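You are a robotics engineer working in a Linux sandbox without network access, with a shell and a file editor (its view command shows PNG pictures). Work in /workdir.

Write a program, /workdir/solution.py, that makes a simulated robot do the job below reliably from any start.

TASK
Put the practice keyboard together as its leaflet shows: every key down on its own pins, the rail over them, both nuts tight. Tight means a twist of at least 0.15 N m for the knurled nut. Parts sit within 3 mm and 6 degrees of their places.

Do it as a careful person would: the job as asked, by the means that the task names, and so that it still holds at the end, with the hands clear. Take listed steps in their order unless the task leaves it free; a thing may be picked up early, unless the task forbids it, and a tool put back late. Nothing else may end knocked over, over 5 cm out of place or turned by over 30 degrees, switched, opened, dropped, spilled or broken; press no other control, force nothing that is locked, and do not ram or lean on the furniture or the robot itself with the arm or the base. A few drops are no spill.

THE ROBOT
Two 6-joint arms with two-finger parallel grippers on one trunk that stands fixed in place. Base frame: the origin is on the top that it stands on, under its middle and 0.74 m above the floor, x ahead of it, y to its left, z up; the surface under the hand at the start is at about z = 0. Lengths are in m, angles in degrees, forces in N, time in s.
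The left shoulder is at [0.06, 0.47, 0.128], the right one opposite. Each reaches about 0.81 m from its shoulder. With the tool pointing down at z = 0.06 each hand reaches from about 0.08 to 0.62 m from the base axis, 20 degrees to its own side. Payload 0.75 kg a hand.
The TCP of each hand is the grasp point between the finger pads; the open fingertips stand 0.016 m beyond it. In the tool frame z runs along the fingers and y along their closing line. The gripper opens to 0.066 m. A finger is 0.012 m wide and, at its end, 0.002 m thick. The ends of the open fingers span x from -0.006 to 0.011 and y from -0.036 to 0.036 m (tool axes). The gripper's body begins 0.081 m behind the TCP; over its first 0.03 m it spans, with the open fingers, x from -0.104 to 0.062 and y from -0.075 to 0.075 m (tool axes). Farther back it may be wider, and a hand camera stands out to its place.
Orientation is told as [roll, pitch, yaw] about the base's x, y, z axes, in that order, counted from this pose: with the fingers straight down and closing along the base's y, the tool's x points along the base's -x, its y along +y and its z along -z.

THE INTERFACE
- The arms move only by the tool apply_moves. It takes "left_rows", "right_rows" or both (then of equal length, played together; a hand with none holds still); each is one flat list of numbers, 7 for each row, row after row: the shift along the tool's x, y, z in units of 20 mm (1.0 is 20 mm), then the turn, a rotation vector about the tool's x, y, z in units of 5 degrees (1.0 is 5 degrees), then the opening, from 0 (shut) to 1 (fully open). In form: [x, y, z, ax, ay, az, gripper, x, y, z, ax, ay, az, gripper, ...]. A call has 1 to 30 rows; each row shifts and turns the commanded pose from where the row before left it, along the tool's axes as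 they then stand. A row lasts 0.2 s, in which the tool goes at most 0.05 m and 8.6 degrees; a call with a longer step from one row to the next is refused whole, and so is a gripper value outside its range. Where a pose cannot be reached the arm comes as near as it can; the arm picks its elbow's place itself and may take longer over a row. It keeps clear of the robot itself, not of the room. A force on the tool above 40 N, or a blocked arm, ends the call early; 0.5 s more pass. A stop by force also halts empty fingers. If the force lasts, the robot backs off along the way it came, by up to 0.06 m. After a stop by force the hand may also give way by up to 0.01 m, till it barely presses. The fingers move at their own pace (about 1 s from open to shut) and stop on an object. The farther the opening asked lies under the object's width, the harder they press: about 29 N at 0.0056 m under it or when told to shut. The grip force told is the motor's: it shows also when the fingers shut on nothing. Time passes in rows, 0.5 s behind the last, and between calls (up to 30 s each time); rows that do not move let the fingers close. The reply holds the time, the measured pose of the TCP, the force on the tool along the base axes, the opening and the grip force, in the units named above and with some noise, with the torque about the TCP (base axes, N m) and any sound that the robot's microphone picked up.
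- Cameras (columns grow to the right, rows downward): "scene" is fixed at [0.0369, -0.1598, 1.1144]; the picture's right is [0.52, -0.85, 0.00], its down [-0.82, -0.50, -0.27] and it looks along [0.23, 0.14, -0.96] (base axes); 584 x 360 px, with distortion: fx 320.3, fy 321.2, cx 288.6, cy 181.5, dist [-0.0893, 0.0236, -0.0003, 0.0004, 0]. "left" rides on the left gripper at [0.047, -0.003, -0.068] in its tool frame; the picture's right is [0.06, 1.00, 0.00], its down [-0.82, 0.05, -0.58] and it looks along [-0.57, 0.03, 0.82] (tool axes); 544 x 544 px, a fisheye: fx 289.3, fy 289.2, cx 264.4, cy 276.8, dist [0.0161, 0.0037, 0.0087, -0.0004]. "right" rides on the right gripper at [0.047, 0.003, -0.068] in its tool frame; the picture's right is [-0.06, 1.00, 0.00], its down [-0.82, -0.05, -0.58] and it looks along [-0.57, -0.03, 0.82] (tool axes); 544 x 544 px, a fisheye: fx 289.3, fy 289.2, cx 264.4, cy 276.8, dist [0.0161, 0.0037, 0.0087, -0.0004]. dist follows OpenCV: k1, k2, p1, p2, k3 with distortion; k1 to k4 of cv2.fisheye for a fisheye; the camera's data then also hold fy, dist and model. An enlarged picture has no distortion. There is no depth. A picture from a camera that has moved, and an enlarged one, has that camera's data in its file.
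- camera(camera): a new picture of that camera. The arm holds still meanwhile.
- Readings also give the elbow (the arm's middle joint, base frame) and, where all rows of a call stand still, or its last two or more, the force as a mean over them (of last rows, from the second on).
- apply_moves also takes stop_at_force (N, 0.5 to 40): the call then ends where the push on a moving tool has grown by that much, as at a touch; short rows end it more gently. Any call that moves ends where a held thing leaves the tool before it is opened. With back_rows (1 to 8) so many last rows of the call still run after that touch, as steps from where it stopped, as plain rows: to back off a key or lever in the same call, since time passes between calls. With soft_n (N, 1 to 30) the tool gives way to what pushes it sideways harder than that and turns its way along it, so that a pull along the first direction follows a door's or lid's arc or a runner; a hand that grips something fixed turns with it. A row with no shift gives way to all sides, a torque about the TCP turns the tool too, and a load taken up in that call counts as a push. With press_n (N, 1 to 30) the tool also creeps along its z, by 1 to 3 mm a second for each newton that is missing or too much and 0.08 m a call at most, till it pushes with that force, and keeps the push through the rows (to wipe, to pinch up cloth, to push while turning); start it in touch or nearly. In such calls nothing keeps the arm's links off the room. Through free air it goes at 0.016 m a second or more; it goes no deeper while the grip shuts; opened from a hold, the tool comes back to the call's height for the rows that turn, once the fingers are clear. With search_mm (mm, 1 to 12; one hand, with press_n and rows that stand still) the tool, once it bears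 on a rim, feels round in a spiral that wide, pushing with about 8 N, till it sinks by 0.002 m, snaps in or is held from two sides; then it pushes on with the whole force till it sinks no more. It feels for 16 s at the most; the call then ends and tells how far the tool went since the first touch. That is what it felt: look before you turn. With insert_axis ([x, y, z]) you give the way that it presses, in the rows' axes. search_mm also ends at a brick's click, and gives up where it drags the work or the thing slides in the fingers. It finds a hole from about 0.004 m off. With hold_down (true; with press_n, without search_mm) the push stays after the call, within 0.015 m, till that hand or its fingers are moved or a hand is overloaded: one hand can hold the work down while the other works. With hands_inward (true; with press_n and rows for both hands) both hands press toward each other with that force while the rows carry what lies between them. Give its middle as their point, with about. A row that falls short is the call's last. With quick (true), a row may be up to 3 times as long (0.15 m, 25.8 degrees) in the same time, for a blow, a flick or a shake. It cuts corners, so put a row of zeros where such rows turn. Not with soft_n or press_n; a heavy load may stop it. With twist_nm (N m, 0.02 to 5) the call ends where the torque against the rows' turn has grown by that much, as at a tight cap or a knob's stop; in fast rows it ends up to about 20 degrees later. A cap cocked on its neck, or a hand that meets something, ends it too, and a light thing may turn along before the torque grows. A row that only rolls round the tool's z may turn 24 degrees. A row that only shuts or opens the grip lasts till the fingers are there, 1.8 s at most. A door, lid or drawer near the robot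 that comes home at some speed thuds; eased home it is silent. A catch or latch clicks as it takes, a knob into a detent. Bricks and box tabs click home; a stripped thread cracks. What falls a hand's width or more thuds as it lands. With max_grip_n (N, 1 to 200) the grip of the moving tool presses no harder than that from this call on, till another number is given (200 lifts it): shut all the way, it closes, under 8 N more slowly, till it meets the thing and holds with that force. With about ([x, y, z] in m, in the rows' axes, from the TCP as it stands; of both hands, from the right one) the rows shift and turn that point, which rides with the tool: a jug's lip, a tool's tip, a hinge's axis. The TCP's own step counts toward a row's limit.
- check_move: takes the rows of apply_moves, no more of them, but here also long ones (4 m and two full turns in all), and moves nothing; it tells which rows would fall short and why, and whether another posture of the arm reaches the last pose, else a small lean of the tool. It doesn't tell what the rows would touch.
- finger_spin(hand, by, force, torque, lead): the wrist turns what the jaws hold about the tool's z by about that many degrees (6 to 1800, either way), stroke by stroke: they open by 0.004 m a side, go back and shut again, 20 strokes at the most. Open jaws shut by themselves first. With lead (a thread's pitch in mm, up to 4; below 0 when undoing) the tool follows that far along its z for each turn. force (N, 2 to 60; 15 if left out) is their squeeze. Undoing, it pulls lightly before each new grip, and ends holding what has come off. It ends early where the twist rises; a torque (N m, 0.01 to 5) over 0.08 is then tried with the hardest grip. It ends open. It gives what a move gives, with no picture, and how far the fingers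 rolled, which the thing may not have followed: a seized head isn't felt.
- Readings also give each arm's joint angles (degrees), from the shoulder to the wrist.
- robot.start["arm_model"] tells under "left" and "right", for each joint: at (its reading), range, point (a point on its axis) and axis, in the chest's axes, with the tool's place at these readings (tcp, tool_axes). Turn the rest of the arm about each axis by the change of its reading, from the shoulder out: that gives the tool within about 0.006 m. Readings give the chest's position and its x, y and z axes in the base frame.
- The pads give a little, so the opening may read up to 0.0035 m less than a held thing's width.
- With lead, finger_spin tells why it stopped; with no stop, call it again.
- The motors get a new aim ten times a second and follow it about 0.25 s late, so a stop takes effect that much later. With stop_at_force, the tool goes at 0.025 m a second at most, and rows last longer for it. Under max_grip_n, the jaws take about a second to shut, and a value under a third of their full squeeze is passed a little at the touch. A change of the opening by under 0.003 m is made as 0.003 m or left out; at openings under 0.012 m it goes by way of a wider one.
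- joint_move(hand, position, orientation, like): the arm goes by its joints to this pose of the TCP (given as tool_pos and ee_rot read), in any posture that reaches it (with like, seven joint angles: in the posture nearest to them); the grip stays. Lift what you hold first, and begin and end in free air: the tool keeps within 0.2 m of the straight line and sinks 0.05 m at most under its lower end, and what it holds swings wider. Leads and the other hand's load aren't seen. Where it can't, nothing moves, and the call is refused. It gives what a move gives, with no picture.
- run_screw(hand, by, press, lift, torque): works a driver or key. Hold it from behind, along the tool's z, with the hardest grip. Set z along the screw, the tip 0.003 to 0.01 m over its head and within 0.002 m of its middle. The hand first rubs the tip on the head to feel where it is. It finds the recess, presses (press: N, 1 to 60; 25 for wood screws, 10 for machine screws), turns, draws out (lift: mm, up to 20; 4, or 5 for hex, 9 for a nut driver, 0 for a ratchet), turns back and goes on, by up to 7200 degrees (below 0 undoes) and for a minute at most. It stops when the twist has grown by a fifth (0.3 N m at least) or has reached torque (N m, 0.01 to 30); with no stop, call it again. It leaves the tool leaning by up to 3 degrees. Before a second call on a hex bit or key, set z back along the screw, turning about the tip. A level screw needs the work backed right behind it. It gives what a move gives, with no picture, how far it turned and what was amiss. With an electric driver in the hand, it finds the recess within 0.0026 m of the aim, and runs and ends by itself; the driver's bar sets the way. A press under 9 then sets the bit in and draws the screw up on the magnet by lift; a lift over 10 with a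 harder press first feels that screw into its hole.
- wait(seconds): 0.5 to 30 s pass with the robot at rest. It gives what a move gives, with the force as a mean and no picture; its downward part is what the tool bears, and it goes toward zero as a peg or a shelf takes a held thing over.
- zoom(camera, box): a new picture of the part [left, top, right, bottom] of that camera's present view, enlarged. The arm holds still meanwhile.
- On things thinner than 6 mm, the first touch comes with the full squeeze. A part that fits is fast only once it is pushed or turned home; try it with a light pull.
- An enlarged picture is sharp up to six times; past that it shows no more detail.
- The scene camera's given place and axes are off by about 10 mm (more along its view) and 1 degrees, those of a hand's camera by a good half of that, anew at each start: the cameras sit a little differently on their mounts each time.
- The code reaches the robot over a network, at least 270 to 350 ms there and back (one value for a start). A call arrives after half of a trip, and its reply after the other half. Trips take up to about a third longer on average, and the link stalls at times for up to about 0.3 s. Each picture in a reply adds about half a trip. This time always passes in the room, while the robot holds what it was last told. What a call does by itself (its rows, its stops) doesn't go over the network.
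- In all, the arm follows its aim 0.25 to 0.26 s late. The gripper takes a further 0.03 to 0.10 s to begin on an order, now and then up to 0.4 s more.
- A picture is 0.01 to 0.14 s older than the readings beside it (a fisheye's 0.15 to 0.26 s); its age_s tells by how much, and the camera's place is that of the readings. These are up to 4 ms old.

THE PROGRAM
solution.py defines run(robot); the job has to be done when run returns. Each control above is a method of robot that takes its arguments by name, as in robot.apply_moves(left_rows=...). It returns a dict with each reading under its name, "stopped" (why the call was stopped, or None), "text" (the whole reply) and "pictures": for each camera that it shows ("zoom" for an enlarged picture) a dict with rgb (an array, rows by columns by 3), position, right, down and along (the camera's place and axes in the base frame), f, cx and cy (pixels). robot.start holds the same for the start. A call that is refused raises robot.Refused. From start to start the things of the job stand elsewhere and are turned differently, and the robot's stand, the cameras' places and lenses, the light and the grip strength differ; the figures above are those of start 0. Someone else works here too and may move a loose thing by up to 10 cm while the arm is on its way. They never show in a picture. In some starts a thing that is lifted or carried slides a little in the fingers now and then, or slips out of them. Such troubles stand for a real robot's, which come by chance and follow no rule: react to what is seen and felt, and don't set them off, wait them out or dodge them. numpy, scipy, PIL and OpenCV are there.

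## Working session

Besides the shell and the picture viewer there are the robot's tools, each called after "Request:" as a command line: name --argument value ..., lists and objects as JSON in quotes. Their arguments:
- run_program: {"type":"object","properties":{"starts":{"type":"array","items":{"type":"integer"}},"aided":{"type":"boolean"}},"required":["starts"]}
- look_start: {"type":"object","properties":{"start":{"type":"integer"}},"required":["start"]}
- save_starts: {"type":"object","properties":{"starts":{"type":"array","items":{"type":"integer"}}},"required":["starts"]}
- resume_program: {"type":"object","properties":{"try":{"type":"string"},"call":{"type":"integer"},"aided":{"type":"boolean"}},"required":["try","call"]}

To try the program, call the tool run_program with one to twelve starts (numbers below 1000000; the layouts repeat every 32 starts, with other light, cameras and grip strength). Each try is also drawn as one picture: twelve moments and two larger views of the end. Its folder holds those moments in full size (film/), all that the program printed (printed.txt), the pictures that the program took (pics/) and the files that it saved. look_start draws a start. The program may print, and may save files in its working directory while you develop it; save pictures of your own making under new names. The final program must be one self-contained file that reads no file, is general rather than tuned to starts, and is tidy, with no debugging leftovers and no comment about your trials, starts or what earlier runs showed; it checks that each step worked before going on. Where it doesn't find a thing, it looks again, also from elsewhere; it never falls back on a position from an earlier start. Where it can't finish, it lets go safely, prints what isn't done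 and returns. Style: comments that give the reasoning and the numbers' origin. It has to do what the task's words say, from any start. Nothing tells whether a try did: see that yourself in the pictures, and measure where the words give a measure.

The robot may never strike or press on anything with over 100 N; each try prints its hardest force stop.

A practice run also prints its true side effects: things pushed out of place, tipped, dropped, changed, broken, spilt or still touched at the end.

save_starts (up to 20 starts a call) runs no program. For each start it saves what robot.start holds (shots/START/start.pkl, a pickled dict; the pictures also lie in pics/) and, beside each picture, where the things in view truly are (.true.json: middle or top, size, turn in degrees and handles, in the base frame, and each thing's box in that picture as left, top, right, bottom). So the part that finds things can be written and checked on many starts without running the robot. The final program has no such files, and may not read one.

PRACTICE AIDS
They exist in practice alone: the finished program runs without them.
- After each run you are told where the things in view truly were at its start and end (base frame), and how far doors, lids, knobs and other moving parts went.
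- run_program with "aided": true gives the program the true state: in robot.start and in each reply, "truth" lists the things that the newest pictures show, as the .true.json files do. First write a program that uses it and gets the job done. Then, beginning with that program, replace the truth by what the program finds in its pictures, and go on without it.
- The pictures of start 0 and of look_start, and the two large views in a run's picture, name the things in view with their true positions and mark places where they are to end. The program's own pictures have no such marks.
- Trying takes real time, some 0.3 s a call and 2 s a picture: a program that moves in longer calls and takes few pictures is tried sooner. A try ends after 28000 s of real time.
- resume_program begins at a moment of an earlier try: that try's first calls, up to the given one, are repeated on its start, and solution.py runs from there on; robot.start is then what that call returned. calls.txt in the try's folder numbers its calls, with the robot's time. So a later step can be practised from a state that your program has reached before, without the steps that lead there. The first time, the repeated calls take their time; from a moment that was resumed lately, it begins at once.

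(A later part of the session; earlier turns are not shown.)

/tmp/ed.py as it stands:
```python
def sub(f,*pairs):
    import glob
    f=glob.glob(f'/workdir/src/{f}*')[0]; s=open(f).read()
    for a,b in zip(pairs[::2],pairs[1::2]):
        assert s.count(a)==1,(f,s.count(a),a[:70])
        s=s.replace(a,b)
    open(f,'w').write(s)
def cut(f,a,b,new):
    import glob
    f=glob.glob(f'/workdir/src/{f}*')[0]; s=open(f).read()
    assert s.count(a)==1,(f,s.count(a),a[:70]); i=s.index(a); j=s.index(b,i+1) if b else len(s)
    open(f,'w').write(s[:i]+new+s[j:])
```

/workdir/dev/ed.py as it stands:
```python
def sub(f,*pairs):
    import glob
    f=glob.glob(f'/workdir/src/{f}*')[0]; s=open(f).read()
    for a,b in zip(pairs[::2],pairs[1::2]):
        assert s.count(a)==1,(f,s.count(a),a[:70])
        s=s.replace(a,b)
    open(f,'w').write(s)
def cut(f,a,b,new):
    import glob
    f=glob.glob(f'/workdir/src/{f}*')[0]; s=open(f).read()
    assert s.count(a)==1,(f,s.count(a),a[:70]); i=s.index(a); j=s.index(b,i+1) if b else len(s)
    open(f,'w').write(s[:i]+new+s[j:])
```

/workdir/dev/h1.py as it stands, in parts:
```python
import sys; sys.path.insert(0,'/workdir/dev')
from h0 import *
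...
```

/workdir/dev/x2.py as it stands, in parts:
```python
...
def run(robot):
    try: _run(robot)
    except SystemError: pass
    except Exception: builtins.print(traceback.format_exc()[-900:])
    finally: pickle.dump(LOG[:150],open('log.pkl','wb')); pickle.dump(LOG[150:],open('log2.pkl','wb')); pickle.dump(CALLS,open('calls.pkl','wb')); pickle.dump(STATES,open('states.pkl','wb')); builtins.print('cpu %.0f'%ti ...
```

Request:
run_program --starts '[130,139,157,146,151,133,143,144,145,156,158,135]' --aided true

```text
start 130: the program ran to its end; ended at 704 s after 305 calls; force stops 0; side effects: none; picture: runs/024_start130/film.png
truly, at the start (base frame, m): key bed middle [0.317, -0.204, 0.038], turned -89.0 degrees; red dot key middle [0.314, -0.487, 0.009], turned -86.0 degrees; sharp key middle [0.339, -0.007, 0.014], turned -92.0 degrees; orange dot key middle [0.423, 0.245, 0.009], turned -112.0 degrees; sharp key middle [0.321, -0.415, 0.014], turned -84.0 degrees; yellow dot key middle [0.253, 0.089, 0.009], turned -86.0 degrees; green dot key middle [0.342, -0.645, 0.009], turned -91.0 degrees; sharp key middle [0.387, -0.697, 0.014], turned -83.0 degrees; teal dot key middle [0.317, -0.048, 0.009], turned -93.0 degrees; sharp key middle [0.461, 0.114, 0.014], turned -99.0 degrees; blue dot key middle [0.282, -0.372, 0.009], turned -90.0 degrees; sharp key middle [0.323, -0.533, 0.014], turned -93.0 degrees; purple dot key middle [0.256, -0.588, 0.009], turned -84.0 degrees; pink dot key middle [0.302, 0.034, 0.009], turned -91.0 degrees; key stop rail middle [0.571, 0.038, 0.006], turned 11.0 degrees; knurled nut middle [0.471, -0.554, 0.007], turned -155.0 degrees
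truly, at the end (base frame, m): key bed middle [0.317, -0.204, 0.038], turned -89.0 degrees; red dot key middle [0.318, -0.122, 0.033], turned -89.0 degrees; sharp key middle [0.339, -0.007, 0.014], turned -92.0 degrees; orange dot key middle [0.32, -0.145, 0.033], turned -89.0 degrees; sharp key middle [0.321, -0.415, 0.014], turned -84.0 degrees; yellow dot key middle [0.319, -0.169, 0.033], turned -88.0 degrees; green dot key middle [0.321, -0.192, 0.033], turned -88.0 degrees; sharp key middle [0.387, -0.697, 0.014], turned -83.0 degrees; teal dot key middle [0.319, -0.216, 0.033], turned -89.0 degrees; sharp key middle [0.461, 0.114, 0.014], turned -99.0 degrees; blue dot key middle [0.322, -0.239, 0.033], turned -89.0 degrees; sharp key middle [0.323, -0.533, 0.014], turned -93.0 degrees; purple dot key middle [0.321, -0.262, 0.033], turned -88.0 degrees; pink dot key middle [0.323, -0.286, 0.036], turned -87.0 degrees; key stop rail middle [0.571, 0.038, 0.006], turned 11.0 degrees; knurled nut middle [0.471, -0.554, 0.007], turned -155.0 degrees
pink: it does not sit right @ 97
tion.py", line 1796, in run
    try: _run(robot)
         ~~~~^^^^^^^
  File "solution.py", line 1737, in run
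    job.install(kind, seats)
    ~~~~~~~~~~~^^^^^^^^^^^^^
  File "solution.py", line 1777, in install
    TAG[0]=kind; self.save(); return _install(self,kind,seats)
                                     ~~~~~~~~^^^^^^^^^^^^^^^^^
  File "solution.py", line 1545, in install
    self.recover()
    ~~~~~~~~~~~~^^
  File "solution.py", line 1783, in recover
    def recover(self): self.save(); return _recover(self)
                                           ~~~~~~~~^^^^^^
  File "solution.py", line 1663, in recover
    views = self.review(place, self.troubles)
  File "solution.py", line 1263, in review
    doubtful += [(part.kind, T)] * (0.35 < quality <= 0.55)
                ~~~~~~~~~~~~~~~~~^~~~~~~~~~~~~~~~~~~~~~~~~~
TypeError: can't multiply sequence by non-int of type 'numpy.bool'

cpu 84

start 139: the program ran to its end; ended at 1818 s after 737 calls; force stops 0; side effects: none; picture: runs/024_start139/film.png
truly, at the start (base frame, m): key bed middle [0.3, -0.233, 0.038], turned -3.0 degrees; red dot key middle [0.305, -0.488, 0.009], turned -86.0 degrees; sharp key middle [0.331, -0.01, 0.014], turned -92.0 degrees; orange dot key middle [0.292, 0.196, 0.009], turned 84.0 degrees; sharp key middle [0.345, -0.442, 0.014], turned -90.0 degrees; yellow dot key middle [0.3, 0.083, 0.009], turned -90.0 degrees; green dot key middle [0.254, -0.638, 0.009], turned -89.0 degrees; sharp key middle [0.378, -0.688, 0.014], turned -102.0 degrees; teal dot key middle [0.299, -0.053, 0.009], turned -88.0 degrees; sharp key middle [0.454, 0.143, 0.014], turned -92.0 degrees; blue dot key middle [0.324, -0.404, 0.009], turned -93.0 degrees; sharp key middle [0.328, -0.534, 0.014], turned -88.0 degrees; purple dot key middle [0.264, -0.578, 0.009], turned -94.0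 degrees; pink dot key middle [0.281, 0.033, 0.009], turned 93.0 degrees; key stop rail middle [0.467, -0.031, 0.006], turned -90.0 degrees; knurled nut middle [0.478, -0.555, 0.007], turned -73.0 degrees
truly, at the end (base frame, m): key bed middle [0.3, -0.234, 0.038], turned -2.0 degrees; red dot key middle [0.218, -0.228, 0.033], turned -3.0 degrees; sharp key middle [0.257, -0.204, 0.038], turned -3.0 degrees; orange dot key middle [0.242, -0.229, 0.033], turned -3.0 degrees; sharp key middle [0.298, -0.206, 0.038], turned -3.0 degrees; yellow dot key middle [0.265, -0.23, 0.033], turned -3.0 degrees; green dot key middle [0.288, -0.23, 0.033], turned -2.0 degrees; sharp key middle [0.325, -0.206, 0.038], turned -2.0 degrees; teal dot key middle [0.312, -0.232, 0.033], turned -3.0 degrees; sharp key middle [0.352, -0.207, 0.038], turned -2.0 degrees; blue dot key middle [0.336, -0.232, 0.033], turned -3.0 degrees; sharp key middle [0.229, -0.203, 0.038], turned -3.0 degrees; purple dot key middle [0.359, -0.233, 0.033], turned -2.0 degrees; pink dot key middle [0.383, -0.235, 0.033], turned -3.0 degrees; key stop rail middle [0.301, -0.204, 0.055], turned -3.0 degrees; knurled nut middle [0.194, -0.198, 0.068], turned -14.0 degrees
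rail: it is not where it was @ 141
The keyboard is together and both nuts are tight. @ 191
cpu 261

start 157: the program ran to its end; ended at 302 s after 101 calls; force stops 0; side effects: none; picture: runs/024_start157/film.png
truly, at the start (base frame, m): key bed middle [0.247, -0.041, 0.038], turned 89.0 degrees; red dot key middle [0.22, -0.237, 0.009], turned -88.0 degrees; sharp key middle [0.35, 0.198, 0.014], turned -89.0 degrees; orange dot key middle [0.331, 0.433, 0.009], turned -116.0 degrees; sharp key middle [0.577, -0.378, 0.014], turned 72.0 degrees; yellow dot key middle [0.468, -0.015, 0.009], turned 1.0 degrees; green dot key middle [0.309, -0.445, 0.009], turned 91.0 degrees; sharp key middle [0.342, -0.487, 0.014], turned -87.0 degrees; teal dot key middle [0.318, 0.145, 0.009], turned -83.0 degrees; sharp key middle [0.279, 0.336, 0.014], turned -79.0 degrees; blue dot key middle [0.339, -0.192, 0.009], turned -90.0 degrees; sharp key middle [0.221, -0.322, 0.014], turned -80.0 degrees; purple dot key middle [0.294, -0.386, 0.009], turned -80.0 degrees; pink dot key middle [0.302, 0.252, 0.009], turned -95.0 degrees; key stop rail middle [0.482, 0.226, 0.006], turned -87.0 degrees; knurled nut middle [0.415, -0.118, 0.007], turned -21.0 degrees
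truly, at the end (base frame, m): key bed middle [0.247, -0.041, 0.038], turned 89.0 degrees; red dot key middle [0.205, -0.224, 0.011], turned 44.0 degrees; sharp key middle [0.35, 0.198, 0.014], turned -89.0 degrees; orange dot key middle [0.331, 0.433, 0.009], turned -116.0 degrees; sharp key middle [0.577, -0.378, 0.014], turned 72.0 degrees; yellow dot key middle [0.468, -0.015, 0.009], turned 1.0 degrees; green dot key middle [0.309, -0.445, 0.009], turned 91.0 degrees; sharp key middle [0.342, -0.487, 0.014], turned -87.0 degrees; teal dot key middle [0.318, 0.145, 0.009], turned -83.0 degrees; sharp key middle [0.279, 0.336, 0.014], turned -79.0 degrees; blue dot key middle [0.339, -0.192, 0.009], turned -90.0 degrees; sharp key middle [0.221, -0.322, 0.014], turned -80.0 degrees; purple dot key middle [0.294, -0.386, 0.009], turned -80.0 degrees; pink dot key middle [0.302, 0.252, 0.009], turned -95.0 degrees; key stop rail middle [0.482, 0.226, 0.006], turned -87.0 degrees; knurled nut middle [0.415, -0.118, 0.007], turned -21.0 degrees
red: stopped in row 5 (right hand): the held thing left the tool; the commanded pose is now the measured one @ 39
tion.py", line 1796, in run
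    try: _run(robot)
         ~~~~^^^^^^^
  File "solution.py", line 1737, in run
    job.install(kind, seats)
    ~~~~~~~~~~~^^^^^^^^^^^^^
  File "solution.py", line 1777, in install
    TAG[0]=kind; self.save(); return _install(self,kind,seats)
                                     ~~~~~~~~^^^^^^^^^^^^^^^^^
  File "solution.py", line 1545, in install
    self.recover()
    ~~~~~~~~~~~~^^
  File "solution.py", line 1783, in recover
    def recover(self): self.save(); return _recover(self)
                                           ~~~~~~~~^^^^^^
  File "solution.py", line 1663, in recover
    views = self.review(place, self.troubles)
  File "solution.py", line 1263, in review
    doubtful += [(part.kind, T)] * (0.35 < quality <= 0.55)
                ~~~~~~~~~~~~~~~~~^~~~~~~~~~~~~~~~~~~~~~~~~~
TypeError: can't multiply sequence by non-int of type 'numpy.bool'

cpu 68

start 146: the program ran to its end; ended at 452 s after 174 calls; force stops 0; side effects: none; picture: runs/024_start146/film.png
truly, at the start (base frame, m): key bed middle [0.286, -0.122, 0.038], turned -89.0 degrees; red dot key middle [0.311, -0.393, 0.009], turned -90.0 degrees; sharp key middle [0.272, 0.083, 0.014], turned -86.0 degrees; orange dot key middle [0.214, 0.336, 0.009], turned -73.0 degrees; sharp key middle [0.269, -0.337, 0.014], turned -96.0 degrees; yellow dot key middle [0.326, 0.222, 0.009], turned -97.0 degrees; green dot key middle [0.289, -0.535, 0.009], turned -89.0 degrees; sharp key middle [0.254, -0.587, 0.014], turned -77.0 degrees; teal dot key middle [0.299, 0.039, 0.009], turned -88.0 degrees; sharp key middle [0.603, 0.176, 0.014], turned 34.0 degrees; blue dot key middle [0.311, -0.288, 0.009], turned -90.0 degrees; sharp key middle [0.277, -0.465, 0.014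], turned -62.0 degrees; purple dot key middle [0.522, -0.518, 0.009], turned 35.0 degrees; pink dot key middle [0.293, 0.148, 0.009], turned -79.0 degrees; key stop rail middle [0.477, 0.171, 0.006], turned -91.0 degrees; knurled nut middle [0.571, -0.387, 0.007], turned 102.0 degrees
truly, at the end (base frame, m): key bed middle [0.286, -0.122, 0.038], turned -89.0 degrees; red dot key middle [0.288, -0.04, 0.033], turned -89.0 degrees; sharp key middle [0.272, 0.083, 0.014], turned -86.0 degrees; orange dot key middle [0.287, -0.064, 0.033], turned -89.0 degrees; sharp key middle [0.269, -0.337, 0.014], turned -96.0 degrees; yellow dot key middle [0.145, 0.094, 0.009], turned -15.0 degrees; green dot key middle [0.289, -0.535, 0.009], turned -89.0 degrees; sharp key middle [0.254, -0.587, 0.014], turned -77.0 degrees; teal dot key middle [0.299, 0.039, 0.009], turned -88.0 degrees; sharp key middle [0.603, 0.176, 0.014], turned 34.0 degrees; blue dot key middle [0.311, -0.288, 0.009], turned -90.0 degrees; sharp key middle [0.277, -0.465, 0.014], turned -62.0 degrees; purple dot key middle [0.522, -0.518, 0.009], turned 35.0 degrees; pink dot key middle [0.293, 0.148, 0.009], turned -79.0 degrees; key stop rail middle [0.477, 0.171, 0.006], turned -91.0 degrees; knurled nut middle [0.571, -0.387, 0.007], turned 102.0 degrees
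yellow: it is not where it was @ 60
tion.py", line 1796, in run
    try: _run(robot)
         ~~~~^^^^^^^
  File "solution.py", line 1737, in run
    job.install(kind, seats)
    ~~~~~~~~~~~^^^^^^^^^^^^^
  File "solution.py", line 1777, in install
    TAG[0]=kind; self.save(); return _install(self,kind,seats)
                                     ~~~~~~~~^^^^^^^^^^^^^^^^^
  File "solution.py", line 1545, in install
    self.recover()
    ~~~~~~~~~~~~^^
  File "solution.py", line 1783, in recover
    def recover(self): self.save(); return _recover(self)
                                           ~~~~~~~~^^^^^^
  File "solution.py", line 1663, in recover
    views = self.review(place, self.troubles)
  File "solution.py", line 1263, in review
    doubtful += [(part.kind, T)] * (0.35 < quality <= 0.55)
                ~~~~~~~~~~~~~~~~~^~~~~~~~~~~~~~~~~~~~~~~~~~
TypeError: can't multiply sequence by non-int of type 'numpy.bool'

cpu 73

start 151: the program ran to its end; ended at 358 s after 129 calls; force stops 0; side effects: none; picture: runs/024_start151/film.png
truly, at the start (base frame, m): key bed middle [0.298, -0.128, 0.038], turned -99.0 degrees; red dot key middle [0.398, -0.389, 0.009], turned 85.0 degrees; sharp key middle [0.466, 0.008, 0.014], turned -1.0 degrees; orange dot key middle [0.101, 0.268, 0.009], turned -115.0 degrees; sharp key middle [0.371, -0.345, 0.014], turned -90.0 degrees; yellow dot key middle [0.25, 0.179, 0.009], turned -92.0 degrees; green dot key middle [0.352, -0.539, 0.009], turned -89.0 degrees; sharp key middle [0.33, -0.589, 0.014], turned -91.0 degrees; teal dot key middle [0.279, 0.074, 0.009], turned -85.0 degrees; sharp key middle [0.336, 0.287, 0.014], turned -115.0 degrees; blue dot key middle [0.298, -0.306, 0.009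], turned -92.0 degrees; sharp key middle [0.332, -0.433, 0.014], turned -87.0 degrees; purple dot key middle [0.321, -0.486, 0.009], turned -95.0 degrees; pink dot key middle [0.344, 0.128, 0.009], turned -87.0 degrees; key stop rail middle [0.565, 0.233, 0.006], turned -98.0 degrees; knurled nut middle [0.471, -0.123, 0.007], turned -169.0 degrees
truly, at the end (base frame, m): key bed middle [0.298, -0.128, 0.038], turned -99.0 degrees; red dot key middle [0.315, -0.047, 0.033], turned -99.0 degrees; sharp key middle [0.466, 0.008, 0.014], turned -1.0 degrees; orange dot key middle [0.098, 0.271, 0.009], turned -116.0 degrees; sharp key middle [0.371, -0.345, 0.014], turned -90.0 degrees; yellow dot key middle [0.25, 0.179, 0.009], turned -92.0 degrees; green dot key middle [0.352, -0.539, 0.009], turned -89.0 degrees; sharp key middle [0.33, -0.589, 0.014], turned -91.0 degrees; teal dot key middle [0.279, 0.074, 0.009], turned -85.0 degrees; sharp key middle [0.336, 0.287, 0.014], turned -115.0 degrees; blue dot key middle [0.298, -0.306, 0.009], turned -92.0 degrees; sharp key middle [0.332, -0.433, 0.014], turned -87.0 degrees; purple dot key middle [0.321, -0.486, 0.009], turned -95.0 degrees; pink dot key middle [0.344, 0.128, 0.009], turned -87.0 degrees; key stop rail middle [0.565, 0.233, 0.006], turned -98.0 degrees; knurled nut middle [0.471, -0.123, 0.007], turned -169.0 degrees
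orange: stopped in row 5 (left hand): the held thing left the tool; the commanded pose is now the measured one @ 45
tion.py", line 1796, in run
    try: _run(robot)
         ~~~~^^^^^^^
  File "solution.py", line 1737, in run
    job.install(kind, seats)
    ~~~~~~~~~~~^^^^^^^^^^^^^
  File "solution.py", line 1777, in install
    TAG[0]=kind; self.save(); return _install(self,kind,seats)
                                     ~~~~~~~~^^^^^^^^^^^^^^^^^
  File "solution.py", line 1545, in install
    self.recover()
    ~~~~~~~~~~~~^^
  File "solution.py", line 1783, in recover
    def recover(self): self.save(); return _recover(self)
                                           ~~~~~~~~^^^^^^
  File "solution.py", line 1663, in recover
    views = self.review(place, self.troubles)
  File "solution.py", line 1263, in review
    doubtful += [(part.kind, T)] * (0.35 < quality <= 0.55)
                ~~~~~~~~~~~~~~~~~^~~~~~~~~~~~~~~~~~~~~~~~~~
TypeError: can't multiply sequence by non-int of type 'numpy.bool'

cpu 67

start 133: the program ran to its end; ended at 523 s after 201 calls; force stops 0; side effects: none; picture: runs/024_start133/film.png
truly, at the start (base frame, m): key bed middle [0.287, -0.08, 0.038], turned 5.0 degrees; red dot key middle [0.252, -0.349, 0.009], turned -92.0 degrees; sharp key middle [0.281, 0.156, 0.014], turned -75.0 degrees; orange dot key middle [0.269, 0.335, 0.009], turned -90.0 degrees; sharp key middle [0.211, -0.283, 0.014], turned -88.0 degrees; yellow dot key middle [0.314, 0.403, 0.009], turned 105.0 degrees; green dot key middle [0.273, -0.441, 0.009], turned -98.0 degrees; sharp key middle [0.285, -0.525, 0.014], turned -101.0 degrees; teal dot key middle [0.223, 0.095, 0.009], turned -94.0 degrees; sharp key middle [0.259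, 0.288, 0.014], turned -91.0 degrees; blue dot key middle [0.292, -0.241, 0.009], turned -89.0 degrees; sharp key middle [0.29, -0.393, 0.014], turned -91.0 degrees; purple dot key middle [0.518, -0.428, 0.009], turned 163.0 degrees; pink dot key middle [0.274, 0.232, 0.009], turned -78.0 degrees; key stop rail middle [0.42, 0.224, 0.006], turned -92.0 degrees; knurled nut middle [0.421, -0.36, 0.007], turned -121.0 degrees
truly, at the end (base frame, m): key bed middle [0.287, -0.08, 0.038], turned 5.0 degrees; red dot key middle [0.205, -0.085, 0.033], turned 5.0 degrees; sharp key middle [0.281, 0.156, 0.014], turned -75.0 degrees; orange dot key middle [0.228, -0.083, 0.033], turned 6.0 degrees; sharp key middle [0.211, -0.283, 0.014], turned -88.0 degrees; yellow dot key middle [0.251, -0.081, 0.033], turned 5.0 degrees; green dot key middle [0.275, -0.078, 0.033], turned 5.0 degrees; sharp key middle [0.285, -0.525, 0.014], turned -101.0 degrees; teal dot key middle [0.135, 0.059, 0.009], turned -95.0 degrees; sharp key middle [0.259, 0.288, 0.014], turned -91.0 degrees; blue dot key middle [0.292, -0.241, 0.009], turned -89.0 degrees; sharp key middle [0.29, -0.393, 0.014], turned -91.0 degrees; purple dot key middle [0.518, -0.428, 0.009], turned 163.0 degrees; pink dot key middle [0.274, 0.232, 0.009], turned -78.0 degrees; key stop rail middle [0.42, 0.224, 0.006], turned -92.0 degrees; knurled nut middle [0.421, -0.36, 0.007], turned -121.0 degrees
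teal: it is not where it was @ 66
tion.py", line 1796, in run
    try: _run(robot)
         ~~~~^^^^^^^
  File "solution.py", line 1737, in run
    job.install(kind, seats)
    ~~~~~~~~~~~^^^^^^^^^^^^^
  File "solution.py", line 1777, in install
    TAG[0]=kind; self.save(); return _install(self,kind,seats)
                                     ~~~~~~~~^^^^^^^^^^^^^^^^^
  File "solution.py", line 1545, in install
    self.recover()
    ~~~~~~~~~~~~^^
  File "solution.py", line 1783, in recover
    def recover(self): self.save(); return _recover(self)
                                           ~~~~~~~~^^^^^^
  File "solution.py", line 1663, in recover
    views = self.review(place, self.troubles)
  File "solution.py", line 1263, in review
    doubtful += [(part.kind, T)] * (0.35 < quality <= 0.55)
                ~~~~~~~~~~~~~~~~~^~~~~~~~~~~~~~~~~~~~~~~~~~
TypeError: can't multiply sequence by non-int of type 'numpy.bool'

cpu 74

start 143: the program ran to its end; ended at 331 s after 120 calls; force stops 0; side effects: none; picture: runs/024_start143/film.png
truly, at the start (base frame, m): key bed middle [0.252, -0.223, 0.038], turned 81.0 degrees; red dot key middle [0.305, -0.481, 0.009], turned -88.0 degrees; sharp key middle [0.275, 0.103, 0.014], turned -88.0 degrees; orange dot key middle [0.263, 0.163, 0.009], turned -92.0 degrees; sharp key middle [0.334, -0.435, 0.014], turned 97.0 degrees; yellow dot key middle [0.529, 0.167, 0.009], turned 160.0 degrees; green dot key middle [0.244, -0.666, 0.009], turned 81.0 degrees; sharp key middle [0.585, -0.533, 0.014], turned -25.0 degrees; teal dot key middle [0.283, -0.057, 0.009], turned -89.0 degrees; sharp key middle [0.227, 0.22, 0.014], turned -102.0 degrees; blue dot key middle [0.32, -0.393, 0.009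], turned -90.0 degrees; sharp key middle [0.305, -0.53, 0.014], turned -84.0 degrees; purple dot key middle [0.305, -0.577, 0.009], turned -89.0 degrees; pink dot key middle [0.288, 0.008, 0.009], turned -101.0 degrees; key stop rail middle [0.424, -0.217, 0.006], turned -88.0 degrees; knurled nut middle [0.399, -0.653, 0.007], turned 75.0 degrees
truly, at the end (base frame, m): key bed middle [0.252, -0.223, 0.038], turned 81.0 degrees; red dot key middle [0.086, -0.248, 0.009], turned -3.0 degrees; sharp key middle [0.275, 0.103, 0.014], turned -88.0 degrees; orange dot key middle [0.263, 0.163, 0.009], turned -92.0 degrees; sharp key middle [0.334, -0.435, 0.014], turned 97.0 degrees; yellow dot key middle [0.529, 0.167, 0.009], turned 160.0 degrees; green dot key middle [0.244, -0.666, 0.009], turned 81.0 degrees; sharp key middle [0.585, -0.533, 0.014], turned -25.0 degrees; teal dot key middle [0.283, -0.057, 0.009], turned -89.0 degrees; sharp key middle [0.227, 0.22, 0.014], turned -102.0 degrees; blue dot key middle [0.32, -0.393, 0.009], turned -90.0 degrees; sharp key middle [0.305, -0.53, 0.014], turned -84.0 degrees; purple dot key middle [0.305, -0.577, 0.009], turned -89.0 degrees; pink dot key middle [0.288, 0.008, 0.009], turned -101.0 degrees; key stop rail middle [0.424, -0.217, 0.006], turned -88.0 degrees; knurled nut middle [0.399, -0.653, 0.007], turned 75.0 degrees
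red: it has turned too far in the fingers @ 42
tion.py", line 1796, in run
    try: _run(robot)
         ~~~~^^^^^^^
  File "solution.py", line 1737, in run
    job.install(kind, seats)
    ~~~~~~~~~~~^^^^^^^^^^^^^
  File "solution.py", line 1777, in install
    TAG[0]=kind; self.save(); return _install(self,kind,seats)
                                     ~~~~~~~~^^^^^^^^^^^^^^^^^
  File "solution.py", line 1545, in install
    self.recover()
    ~~~~~~~~~~~~^^
  File "solution.py", line 1783, in recover
    def recover(self): self.save(); return _recover(self)
                                           ~~~~~~~~^^^^^^
  File "solution.py", line 1663, in recover
    views = self.review(place, self.troubles)
  File "solution.py", line 1263, in review
    doubtful += [(part.kind, T)] * (0.35 < quality <= 0.55)
                ~~~~~~~~~~~~~~~~~^~~~~~~~~~~~~~~~~~~~~~~~~~
TypeError: can't multiply sequence by non-int of type 'numpy.bool'

cpu 69

start 144: the program ran to its end; ended at 926 s after 418 calls; force stops 0; side effects: none; picture: runs/024_start144/film.png
truly, at the start (base frame, m): key bed middle [0.366, -0.223, 0.038], turned -89.0 degrees; red dot key middle [0.304, -0.499, 0.009], turned -90.0 degrees; sharp key middle [0.326, -0.015, 0.014], turned 89.0 degrees; orange dot key middle [0.271, 0.246, 0.009], turned -74.0 degrees; sharp key middle [0.345, -0.442, 0.014], turned -90.0 degrees; yellow dot key middle [0.288, 0.078, 0.009], turned -90.0 degrees; green dot key middle [0.228, -0.657, 0.009], turned -86.0 degrees; sharp key middle [0.515, -0.497, 0.014], turned -91.0 degrees; teal dot key middle [0.332, -0.057, 0.009], turned -92.0 degrees; sharp key middle [0.349, 0.164, 0.014], turned -90.0 degrees; blue dot key middle [0.273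, -0.398, 0.009], turned -96.0 degrees; sharp key middle [0.352, -0.54, 0.014], turned -89.0 degrees; purple dot key middle [0.24, -0.587, 0.009], turned -93.0 degrees; pink dot key middle [0.313, 0.028, 0.009], turned -94.0 degrees; key stop rail middle [0.571, 0.118, 0.006], turned 122.0 degrees; knurled nut middle [0.485, -0.645, 0.007], turned 119.0 degrees
truly, at the end (base frame, m): key bed middle [0.366, -0.223, 0.038], turned -89.0 degrees; red dot key middle [0.369, -0.141, 0.033], turned -90.0 degrees; sharp key middle [0.397, -0.246, 0.038], turned -90.0 degrees; orange dot key middle [0.369, -0.164, 0.033], turned -90.0 degrees; sharp key middle [0.394, -0.218, 0.038], turned -88.0 degrees; yellow dot key middle [0.37, -0.187, 0.033], turned -89.0 degrees; green dot key middle [0.37, -0.211, 0.033], turned -89.0 degrees; sharp key middle [0.396, -0.178, 0.038], turned -89.0 degrees; teal dot key middle [0.371, -0.234, 0.033], turned -89.0 degrees; sharp key middle [0.397, -0.273, 0.038], turned -89.0 degrees; blue dot key middle [0.37, -0.258, 0.033], turned -89.0 degrees; sharp key middle [0.395, -0.15, 0.038], turned -89.0 degrees; purple dot key middle [0.371, -0.281, 0.033], turned -89.0 degrees; pink dot key middle [0.37, -0.305, 0.033], turned -89.0 degrees; key stop rail middle [0.571, 0.118, 0.006], turned 122.0 degrees; knurled nut middle [0.485, -0.645, 0.007], turned 119.0 degrees
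sharp: it does not show in its place @ 135
tion.py", line 1796, in run
    try: _run(robot)
         ~~~~^^^^^^^
  File "solution.py", line 1737, in run
    job.install(kind, seats)
    ~~~~~~~~~~~^^^^^^^^^^^^^
  File "solution.py", line 1777, in install
    TAG[0]=kind; self.save(); return _install(self,kind,seats)
                                     ~~~~~~~~^^^^^^^^^^^^^^^^^
  File "solution.py", line 1545, in install
    self.recover()
    ~~~~~~~~~~~~^^
  File "solution.py", line 1783, in recover
    def recover(self): self.save(); return _recover(self)
                                           ~~~~~~~~^^^^^^
  File "solution.py", line 1663, in recover
    views = self.review(place, self.troubles)
  File "solution.py", line 1263, in review
    doubtful += [(part.kind, T)] * (0.35 < quality <= 0.55)
                ~~~~~~~~~~~~~~~~~^~~~~~~~~~~~~~~~~~~~~~~~~~
TypeError: can't multiply sequence by non-int of type 'numpy.bool'

cpu 105

start 145: the program ran to its end; ended at 402 s after 146 calls; force stops 0; side effects: none; picture: runs/024_start145/film.png
truly, at the start (base frame, m): key bed middle [0.302, -0.015, 0.038], turned -94.0 degrees; red dot key middle [0.271, -0.29, 0.009], turned -83.0 degrees; sharp key middle [0.462, 0.09, 0.014], turned -177.0 degrees; orange dot key middle [0.316, 0.372, 0.009], turned -90.0 degrees; sharp key middle [0.281, -0.231, 0.014], turned -89.0 degrees; yellow dot key middle [0.323, 0.291, 0.009], turned -83.0 degrees; green dot key middle [0.296, -0.446, 0.009], turned 100.0 degrees; sharp key middle [0.566, -0.398, 0.014], turned 178.0 degrees; teal dot key middle [0.216, 0.15, 0.009], turned -92.0 degrees; sharp key middle [0.272, 0.442, 0.014], turned 72.0 degrees; blue dot key middle [0.28, -0.18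, 0.009], turned -94.0 degrees; sharp key middle [0.345, -0.336, 0.014], turned -90.0 degrees; purple dot key middle [0.307, -0.375, 0.009], turned -90.0 degrees; pink dot key middle [0.203, 0.205, 0.009], turned -95.0 degrees; key stop rail middle [0.468, 0.315, 0.006], turned -95.0 degrees; knurled nut middle [0.418, -0.191, 0.007], turned -92.0 degrees
truly, at the end (base frame, m): key bed middle [0.302, -0.015, 0.038], turned -94.0 degrees; red dot key middle [0.311, 0.067, 0.033], turned -94.0 degrees; sharp key middle [0.462, 0.09, 0.014], turned -177.0 degrees; orange dot key middle [0.314, 0.371, 0.009], turned -91.0 degrees; sharp key middle [0.281, -0.231, 0.014], turned -89.0 degrees; yellow dot key middle [0.323, 0.291, 0.009], turned -83.0 degrees; green dot key middle [0.296, -0.446, 0.009], turned 100.0 degrees; sharp key middle [0.566, -0.398, 0.014], turned 178.0 degrees; teal dot key middle [0.216, 0.15, 0.009], turned -92.0 degrees; sharp key middle [0.272, 0.442, 0.014], turned 72.0 degrees; blue dot key middle [0.28, -0.18, 0.009], turned -94.0 degrees; sharp key middle [0.345, -0.336, 0.014], turned -90.0 degrees; purple dot key middle [0.307, -0.375, 0.009], turned -90.0 degrees; pink dot key middle [0.203, 0.205, 0.009], turned -95.0 degrees; key stop rail middle [0.468, 0.315, 0.006], turned -95.0 degrees; knurled nut middle [0.418, -0.191, 0.007], turned -92.0 degrees
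orange: stopped in row 4 (left hand): the held thing left the tool; the commanded pose is now the measured one @ 49
tion.py", line 1796, in run
    try: _run(robot)
         ~~~~^^^^^^^
  File "solution.py", line 1737, in run
    job.install(kind, seats)
    ~~~~~~~~~~~^^^^^^^^^^^^^
  File "solution.py", line 1777, in install
    TAG[0]=kind; self.save(); return _install(self,kind,seats)
                                     ~~~~~~~~^^^^^^^^^^^^^^^^^
  File "solution.py", line 1545, in install
    self.recover()
    ~~~~~~~~~~~~^^
  File "solution.py", line 1783, in recover
    def recover(self): self.save(); return _recover(self)
                                           ~~~~~~~~^^^^^^
  File "solution.py", line 1663, in recover
    views = self.review(place, self.troubles)
  File "solution.py", line 1263, in review
    doubtful += [(part.kind, T)] * (0.35 < quality <= 0.55)
                ~~~~~~~~~~~~~~~~~^~~~~~~~~~~~~~~~~~~~~~~~~~
TypeError: can't multiply sequence by non-int of type 'numpy.bool'

cpu 70

start 156: the program ran to its end; ended at 641 s after 273 calls; force stops 0; side effects: none; picture: runs/024_start156/film.png
truly, at the start (base frame, m): key bed middle [0.323, -0.017, 0.038], turned -8.0 degrees; red dot key middle [0.272, -0.3, 0.009], turned -82.0 degrees; sharp key middle [0.336, 0.202, 0.014], turned -87.0 degrees; orange dot key middle [0.402, 0.455, 0.009], turned -98.0 degrees; sharp key middle [0.285, -0.245, 0.014], turned 86.0 degrees; yellow dot key middle [0.215, 0.3, 0.009], turned -90.0 degrees; green dot key middle [0.332, -0.435, 0.009], turned -92.0 degrees; sharp key middle [0.322, -0.476, 0.014], turned -88.0 degrees; teal dot key middle [0.306, 0.15, 0.009], turned -88.0 degrees; sharp key middle [0.333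, 0.377, 0.014], turned -86.0 degrees; blue dot key middle [0.329, -0.195, 0.009], turned -95.0 degrees; sharp key middle [0.583, -0.354, 0.014], turned -174.0 degrees; purple dot key middle [0.288, -0.373, 0.009], turned -99.0 degrees; pink dot key middle [0.233, 0.248, 0.009], turned -95.0 degrees; key stop rail middle [0.468, 0.257, 0.006], turned -95.0 degrees; knurled nut middle [0.418, -0.253, 0.007], turned 28.0 degrees
truly, at the end (base frame, m): key bed middle [0.323, -0.017, 0.038], turned -8.0 degrees; red dot key middle [0.242, -0.003, 0.033], turned -8.0 degrees; sharp key middle [0.336, 0.202, 0.014], turned -87.0 degrees; orange dot key middle [0.265, -0.005, 0.033], turned -8.0 degrees; sharp key middle [0.285, -0.245, 0.014], turned 86.0 degrees; yellow dot key middle [0.288, -0.01, 0.033], turned -8.0 degrees; green dot key middle [0.312, -0.013, 0.033], turned -8.0 degrees; sharp key middle [0.322, -0.476, 0.014], turned -88.0 degrees; teal dot key middle [0.335, -0.015, 0.033], turned -7.0 degrees; sharp key middle [0.333, 0.377, 0.014], turned -86.0 degrees; blue dot key middle [0.358, -0.02, 0.033], turned -8.0 degrees; sharp key middle [0.583, -0.354, 0.014], turned -174.0 degrees; purple dot key middle [0.381, -0.023, 0.033], turned -8.0 degrees; pink dot key middle [0.233, 0.248, 0.009], turned -95.0 degrees; key stop rail middle [0.468, 0.257, 0.006], turned -95.0 degrees; knurled nut middle [0.418, -0.253, 0.007], turned 28.0 degrees
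pink: it is not where it was @ 86
tion.py", line 1796, in run
    try: _run(robot)
         ~~~~^^^^^^^
  File "solution.py", line 1737, in run
    job.install(kind, seats)
    ~~~~~~~~~~~^^^^^^^^^^^^^
  File "solution.py", line 1777, in install
    TAG[0]=kind; self.save(); return _install(self,kind,seats)
                                     ~~~~~~~~^^^^^^^^^^^^^^^^^
  File "solution.py", line 1545, in install
    self.recover()
    ~~~~~~~~~~~~^^
  File "solution.py", line 1783, in recover
    def recover(self): self.save(); return _recover(self)
                                           ~~~~~~~~^^^^^^
  File "solution.py", line 1663, in recover
    views = self.review(place, self.troubles)
  File "solution.py", line 1263, in review
    doubtful += [(part.kind, T)] * (0.35 < quality <= 0.55)
                ~~~~~~~~~~~~~~~~~^~~~~~~~~~~~~~~~~~~~~~~~~~
TypeError: can't multiply sequence by non-int of type 'numpy.bool'

cpu 79

start 158: the program ran to its end; ended at 1269 s after 539 calls; force stops 0; side effects: none; picture: runs/024_start158/film.png
truly, at the start (base frame, m): key bed middle [0.335, -0.224, 0.038], turned -89.0 degrees; red dot key middle [0.338, -0.479, 0.009], turned -91.0 degrees; sharp key middle [0.345, -0.008, 0.014], turned -90.0 degrees; orange dot key middle [0.451, 0.22, 0.009], turned -96.0 degrees; sharp key middle [0.323, -0.439, 0.014], turned -89.0 degrees; yellow dot key middle [0.31, 0.076, 0.009], turned -91.0 degrees; green dot key middle [0.249, -0.628, 0.009], turned -88.0 degrees; sharp key middle [0.319, -0.692, 0.014], turned 91.0 degrees; teal dot key middle [0.3, -0.05, 0.009], turned -94.0 degrees; sharp key middle [0.307, 0.149, 0.014], turned -93.0 degrees; blue dot key middle [0.29, -0.389, 0.009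], turned -82.0 degrees; sharp key middle [0.346, -0.538, 0.014], turned -88.0 degrees; purple dot key middle [0.248, -0.579, 0.009], turned -90.0 degrees; pink dot key middle [0.305, 0.03, 0.009], turned -88.0 degrees; key stop rail middle [0.587, 0.077, 0.006], turned -166.0 degrees; knurled nut middle [0.542, -0.578, 0.007], turned 76.0 degrees
truly, at the end (base frame, m): key bed middle [0.335, -0.221, 0.038], turned -90.0 degrees; red dot key middle [0.339, -0.139, 0.033], turned -91.0 degrees; sharp key middle [0.364, -0.245, 0.038], turned -91.0 degrees; orange dot key middle [0.34, -0.163, 0.033], turned -91.0 degrees; sharp key middle [0.365, -0.177, 0.038], turned -90.0 degrees; yellow dot key middle [0.34, -0.186, 0.033], turned -90.0 degrees; green dot key middle [0.339, -0.21, 0.033], turned -90.0 degrees; sharp key middle [0.365, -0.218, 0.038], turned -90.0 degrees; teal dot key middle [0.34, -0.233, 0.033], turned -90.0 degrees; sharp key middle [0.364, -0.271, 0.038], turned -89.0 degrees; blue dot key middle [0.339, -0.256, 0.033], turned -90.0 degrees; sharp key middle [0.365, -0.148, 0.038], turned -90.0 degrees; purple dot key middle [0.339, -0.28, 0.033], turned -90.0 degrees; pink dot key middle [0.338, -0.304, 0.033], turned -90.0 degrees; key stop rail middle [0.365, -0.221, 0.055], turned -90.0 degrees; knurled nut middle [0.542, -0.578, 0.007], turned 76.0 degrees
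rail: stopped in row 6 (left hand): the held thing left the tool; the commanded pose is now the measured one @ 139
nut: it has turned too far in the fingers @ 159
tion.py", line 1796, in run
    try: _run(robot)
         ~~~~^^^^^^^
  File "solution.py", line 1737, in run
    job.install(kind, seats)
    ~~~~~~~~~~~^^^^^^^^^^^^^
  File "solution.py", line 1777, in install
    TAG[0]=kind; self.save(); return _install(self,kind,seats)
                                     ~~~~~~~~^^^^^^^^^^^^^^^^^
  File "solution.py", line 1545, in install
    self.recover()
    ~~~~~~~~~~~~^^
  File "solution.py", line 1783, in recover
    def recover(self): self.save(); return _recover(self)
                                           ~~~~~~~~^^^^^^
  File "solution.py", line 1663, in recover
    views = self.review(place, self.troubles)
  File "solution.py", line 1263, in review
    doubtful += [(part.kind, T)] * (0.35 < quality <= 0.55)
                ~~~~~~~~~~~~~~~~~^~~~~~~~~~~~~~~~~~~~~~~~~~
TypeError: can't multiply sequence by non-int of type 'numpy.bool'

cpu 128

start 135: the program ran to its end; ended at 288 s after 96 calls; force stops 0; side effects: none; picture: runs/024_start135/film.png
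truly, at the start (base frame, m): key bed middle [0.326, -0.105, 0.038], turned 1.0 degrees; red dot key middle [0.325, -0.394, 0.009], turned -85.0 degrees; sharp key middle [0.316, 0.096, 0.014], turned -92.0 degrees; orange dot key middle [0.32, 0.285, 0.009], turned -90.0 degrees; sharp key middle [0.358, -0.331, 0.014], turned -88.0 degrees; yellow dot key middle [0.279, 0.348, 0.009], turned -78.0 degrees; green dot key middle [0.365, -0.535, 0.009], turned -93.0 degrees; sharp key middle [0.394, -0.592, 0.014], turned -84.0 degrees; teal dot key middle [0.215, 0.185, 0.009], turned -86.0 degrees; sharp key middle [0.329, 0.239, 0.014], turned -91.0 degrees; blue dot key middle [0.376, -0.277, 0.009], turned -96.0 degrees; sharp key middle [0.348, -0.436, 0.014], turned -90.0 degrees; purple dot key middle [0.299, -0.481, 0.009], turned -85.0 degrees; pink dot key middle [0.319, 0.132, 0.009], turned -90.0 degrees; key stop rail middle [0.513, 0.253, 0.006], turned 110.0 degrees; knurled nut middle [0.492, -0.472, 0.007], turned 11.0 degrees
truly, at the end (base frame, m): key bed middle [0.326, -0.105, 0.038], turned 1.0 degrees; red dot key middle [0.42, -0.4, 0.009], turned -86.0 degrees; sharp key middle [0.316, 0.096, 0.014], turned -92.0 degrees; orange dot key middle [0.32, 0.285, 0.009], turned -90.0 degrees; sharp key middle [0.358, -0.331, 0.014], turned -88.0 degrees; yellow dot key middle [0.279, 0.348, 0.009], turned -78.0 degrees; green dot key middle [0.365, -0.535, 0.009], turned -93.0 degrees; sharp key middle [0.394, -0.592, 0.014], turned -84.0 degrees; teal dot key middle [0.215, 0.185, 0.009], turned -86.0 degrees; sharp key middle [0.329, 0.239, 0.014], turned -91.0 degrees; blue dot key middle [0.376, -0.277, 0.009], turned -96.0 degrees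; sharp key middle [0.348, -0.436, 0.014], turned -90.0 degrees; purple dot key middle [0.299, -0.481, 0.009], turned -85.0 degrees; pink dot key middle [0.319, 0.132, 0.009], turned -90.0 degrees; key stop rail middle [0.513, 0.253, 0.006], turned 110.0 degrees; knurled nut middle [0.492, -0.472, 0.007], turned 11.0 degrees
red: it is not where it was @ 38
tion.py", line 1796, in run
    try: _run(robot)
         ~~~~^^^^^^^
  File "solution.py", line 1737, in run
    job.install(kind, seats)
    ~~~~~~~~~~~^^^^^^^^^^^^^
  File "solution.py", line 1777, in install
    TAG[0]=kind; self.save(); return _install(self,kind,seats)
                                     ~~~~~~~~^^^^^^^^^^^^^^^^^
  File "solution.py", line 1545, in install
    self.recover()
    ~~~~~~~~~~~~^^
  File "solution.py", line 1783, in recover
    def recover(self): self.save(); return _recover(self)
                                           ~~~~~~~~^^^^^^
  File "solution.py", line 1663, in recover
    views = self.review(place, self.troubles)
  File "solution.py", line 1263, in review
    doubtful += [(part.kind, T)] * (0.35 < quality <= 0.55)
                ~~~~~~~~~~~~~~~~~^~~~~~~~~~~~~~~~~~~~~~~~~~
TypeError: can't multiply sequence by non-int of type 'numpy.bool'

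cpu 68
```

```bash
cd /workdir; cat > /tmp/e.py <<'E'
import sys; sys.path.insert(0,'/workdir/dev')
from ed import *
sub(8,"""                doubtful += [(part.kind, T)] * (0.35 < quality <= 0.55)
""","""                if 0.35 < quality <= 0.55:
                    doubtful.append((part.kind, T))
""")
E
python3 /tmp/e.py; sed -i 's/traceback.format_exc()\[-900:\]/traceback.format_exc()[-260:]/' dev/x2.py
for s in 130 143 144 158; do echo == $s; tail -n 19 runs/024_start$s/log.txt | grep -v "^  review" | cut -c1-150; done
```

```text
== 130
  down -0.4 1.2 -2.4
  width 21.3 22.4
  held 91 0.85 3 [-0.34  0.59  2.49  0.12 -0.01  0.51]
  held 92 0.59 3 [-0.04 -0.04  0.35 -0.14  0.02 -0.03]
  bed 92 ['0.71'] [-0.29 -0.62 -1.46 -0.82 -0.03  0.19]
  held 93 0.64 3 [-0.1  -0.09  0.1  -0.21  0.03  0.02]
  bed 93 ['0.75'] [-0.25  0.2  -1.21 -0.86 -0.03  0.03]
  settled [ 0.29  0.27 27.96] ([0.323, -0.286, 0.061], 0, -88.0)
  held 94 0.74 3 [-0.03 -0.04  0.08 -0.14  0.03 -0.03]
  bed 94 ['0.63'] [-0.24  0.21 -1.28 -0.84 -0.03  0.15]
  off [ 0.35 -0.24 12.41  0.01 -0.11  0.02] [-2.1, -0.7, 7.8] ([0.323, -0.286, 0.045], 0, -88.0)
  bed 95 ['0.73'] [-0.24 -0.24 -1.96 -0.57  0.07 -0.19]
  SEATED 95 0.93 [ 0.75 -0.02  3.3  -1.7   0.06  1.37] ([0.322, -0.286, 0.036], 2, -87.0)
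  JIGGLE
  bed 96 ['0.68'] [ 0.34 -0.27 -1.66 -0.64  0.02  0.09]
  SEATED 96 0.94 [ 0.24  0.34  2.92 -1.67  0.05  1.29] ([0.323, -0.286, 0.036], 2, -87.0)
pink: it does not sit right
  bed 99 ['0.57'] [-0.05 -0.23 -1.71 -0.66  0.2   0.01]
== 143
red right -18/90/0/0 goal t 148.8
  sight 36 1.00 [-0.35 -0.09 -1.55 -0.3   0.01  0.02] 0.97
  sight 37 0.97 [ 0.01 -0.01 -0.03 -0.02  0.01 -0.  ] 0.97
  down 1.2 -2.2 -0.8
  width 12.0 13
  held 38 0.93 1 [ 0.1  -0.05  0.2   0.02 -0.01 -0.4 ]
  held 39 0.93 1 [-0.28 -0.04  0.1   0.04 -0.02  0.23]
  bed 39 ['0.56'] [ 0.44  0.11 -0.46  0.01 -0.02 -0.01]
  held 40 0.98 1 [-0.02 -0.01  0.01 -0.01  0.    0.05]
  bed 40 ['0.52'] [-0.28 -0.15 -0.56  0.02  0.01 -0.05]
  settled [-2.28 -1.42 27.64] ([0.237, -0.306, 0.062], 0, 81.0)
  held 41 0.82 3 [-0.28  2.51  5.72 16.21  0.03  0.74]
  bed 41 ['0.56'] [ 0.23 -0.31 -0.49  0.03  0.05 -0.04]
  off [-1.48 -2.   19.27 15.52  0.06  0.83] [-0.9, -2.2, 15.3] ([0.241, -0.305, 0.054], 18, 82.0)
  RETRY False
red: it has turned too far in the fingers
  held 42 0.94 1 [ 0.17  0.15  2.54  1.67  0.04 -0.3 ]
  bed 44 ['0.67'] [-1.03  0.61 -0.2  -0.01 -0.    0.15]
== 144
sharp right -20/90/0/0 goal t 811.8
  sight 128 0.89 [ 0.16  0.8  -1.09 -0.3  -0.13  0.14] 
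  sight 129 0.77 [-0.12 -0.17 -0.7  -0.28  0.12  0.03] 
  down 0.9 0.0 2.3
  width 9.9 10
  held 130 0.92 1 [ 0.11  0.57  3.15 -0.05 -0.25 -0.36]
  held 131 0.47 7 [-0.06  0.07  0.08 -0.05 -0.07 -0.02]
  bed 131 ['0.60'] [ 0.29  0.18 -1.79 -0.8   0.24 -0.27]
  held 132 0.53 3 [ 0.04 -0.08  0.11 -0.06 -0.06 -0.04]
  bed 132 ['0.63'] [-0.05  0.23 -1.67 -0.82  0.17  0.12]
  settled [ 0.36  0.65 28.88] ([0.397, -0.274, 0.067], 2, -89.0)
  held 133 0.67 3 [-0.01  0.02  0.01 -0.05 -0.06 -0.11]
  bed 133 ['0.63'] [-0.45  0.18 -1.27 -0.79  0.13  0.08]
  off [ 0.11  0.2  11.05 -0.13 -0.06  0.2 ] [0.9, 0.9, 2.9] ([0.396, -0.273, 0.049], 2, -89.0)
  bed 134 ['0.63'] [ 0.72 -0.34 -1.46 -0.59 -0.32 -0.27]
  SEATED 134 0.29 [-1.15  0.61  2.62 -2.24  0.24 -0.27] ([0.397, -0.273, 0.038], 0, -89.0)
sharp: it does not show in its place
  bed 135 ['0.67'] [-0.15 -0.1  -1.55 -0.53 -0.14 -0.01]
== 158
  sight 153 0.97 [ 1.01  0.34 -0.43  0.   -0.04  0.  ] 
  sight 154 0.96 [ 0.23  0.03 -0.67  0.05 -0.04 -0.  ] 
  down 0.3 0.0 0.2
  width 22.1 23.5
  held 155 0.65 3 [-0.96 -0.29 -0.25  0.14 -0.35 -0.  ]
  held 156 0.70 3 [-0.28  0.03  0.14 -0.11  0.51  0.  ]
  bed 156 ['0.37', '0.38'] [-0.65 -0.12 -0.97 -0.12  0.09  0.35]
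  held 157 0.95 1 [-0.37 -0.41 -0.42 -0.35  0.66  0.  ]
  bed 157 ['0.50'] [ 0.05  0.12 -0.88 -0.23  0.09  0.1 ]
  settled [ 0.48  0.91 17.82] ([0.542, -0.578, 0.007], 0, 76.0)
  pushed [-1.01  4.25 10.97]
  held 158 0.53 7 [ -1.81  -0.98   0.19 -10.32  17.75  -0.04]
  bed 158 ['0.41', '0.47'] [-1.74 -0.32 -1.26 -0.24 -0.28 -1.39]
  off [ -9.24   4.16   2.61 -16.98  11.65  47.46] [0.5, 4.5, -1.0] ([0.542, -0.578, 0.007], 0, 76.0)
  RETRY False
nut: it has turned too far in the fingers
  held 159 0.75 3 [ 0.03 -0.33 -0.79 -0.21  0.32 -0.  ]
  bed 161 ['0.57'] [-0.7  -0.11 -1.83 -0.39  0.41 -0.11]
```

```bash
cd /workdir; for f in runs/02[0-4]*/log.txt; do awk -v f=$(basename $(dirname $f)) '/^nut (left|right)/{g=$2" "$3} /settled/{s=$0} /pushed/{p=$0; n=1} /^  off/&&n{sub(/\(.*/,"",s); o=$0; sub(/\] \[.*/,"]",o); print f,g,s,p,o; n=0}' $f; done | sed 's/  */ /g; s/_start/ /' | cut -c1-150; echo; grep -B1 -A2 JIGGLE runs/02[0-4]*/log.txt | grep SEATED | sed 's/  */ /g' | cut -c6-120
```

```text
023 107 right 0/0/0/0 settled [-0.95 -1.24 20.75] pushed [0.23 0.4 6.3 ] off [ 0.13 0.05 5.27 0.33 -0.7 52.39]
023 98 right 0/0/0/0 settled [ 0.67 2.15 21.52] pushed [ 0.88 2.62 14.41] off [-3.26 9.5 11.08 2.28 -0.7 44.76]
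023 98 right 0/0/0/0 settled [-0.61 0.09 18.38] pushed [-2.4 2.97 12.47] off [ 7.91 -7.19 10.2 15.49 -28.74 47.07]
023 98 right 0/-120/0/0 settled [-1.5 0.15 20.89] pushed [-2.42 2.2 16.83] off [ 33.34 -10.86 7.59 8.93 -3.64 42.75]
024 139 right 0/0/0/0 settled [ 0.9 0.44 19.96] pushed [ 3.22 3. 10.05] off [ 0.79 0.21 4.71 0.76 -0.65 52.03]
024 139 right 0/0/0/0 settled [-0.39 0.02 17.65] pushed [-0.35 0.45 7.47] off [ 0.15 -0.28 6.17 1.27 -0.34 45.49]
024 158 right 0/-150/0/0 settled [ 0.48 0.91 17.82] pushed [-1.01 4.25 10.97] off [ -9.24 4.16 2.61 -16.98 11.65 47.46]

023_start105/log.txt- SEATED 63 0.99 [ 0.85 0.89 1.09 -2.21 -0.47 1.41] ([0.313, -0.026, 0.036], 2, -88.0)
023_start105/log.txt- SEATED 64 0.99 [ 0.79 0.87 1.12 -2.23 -0.46 1.47] ([0.313, -0.026, 0.036], 2, -88.0)
023_start105/log.txt- SEATED 78 0.97 [ 0.87 -0.96 1.72 -2.07 0.1 0.98] ([0.312, -0.026, 0.036], 2, -89.0)
023_start105/log.txt- SEATED 79 0.99 [-0.26 -0.57 -1.37 -0.45 0.04 -0.19] ([0.312, -0.025, 0.033], 0, -90.0)
023_start107/log.txt- SEATED 132 0.56 [-0.65 0.68 2.15 -2.5 -0.91 -0.42] ([0.326, -0.206, 0.038], 0, -3.0)
023_start107/log.txt- SEATED 133 0.51 [ 0.27 0.59 0.19 -0.8 0.34 -0.63] ([0.326, -0.206, 0.038], 0, -4.0)
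024_start130/log.txt- SEATED 95 0.93 [ 0.75 -0.02 3.3 -1.7 0.06 1.37] ([0.322, -0.286, 0.036], 2, -87.0)
024_start130/log.txt- SEATED 96 0.94 [ 0.24 0.34 2.92 -1.67 0.05 1.29] ([0.323, -0.286, 0.036], 2, -87.0)
```

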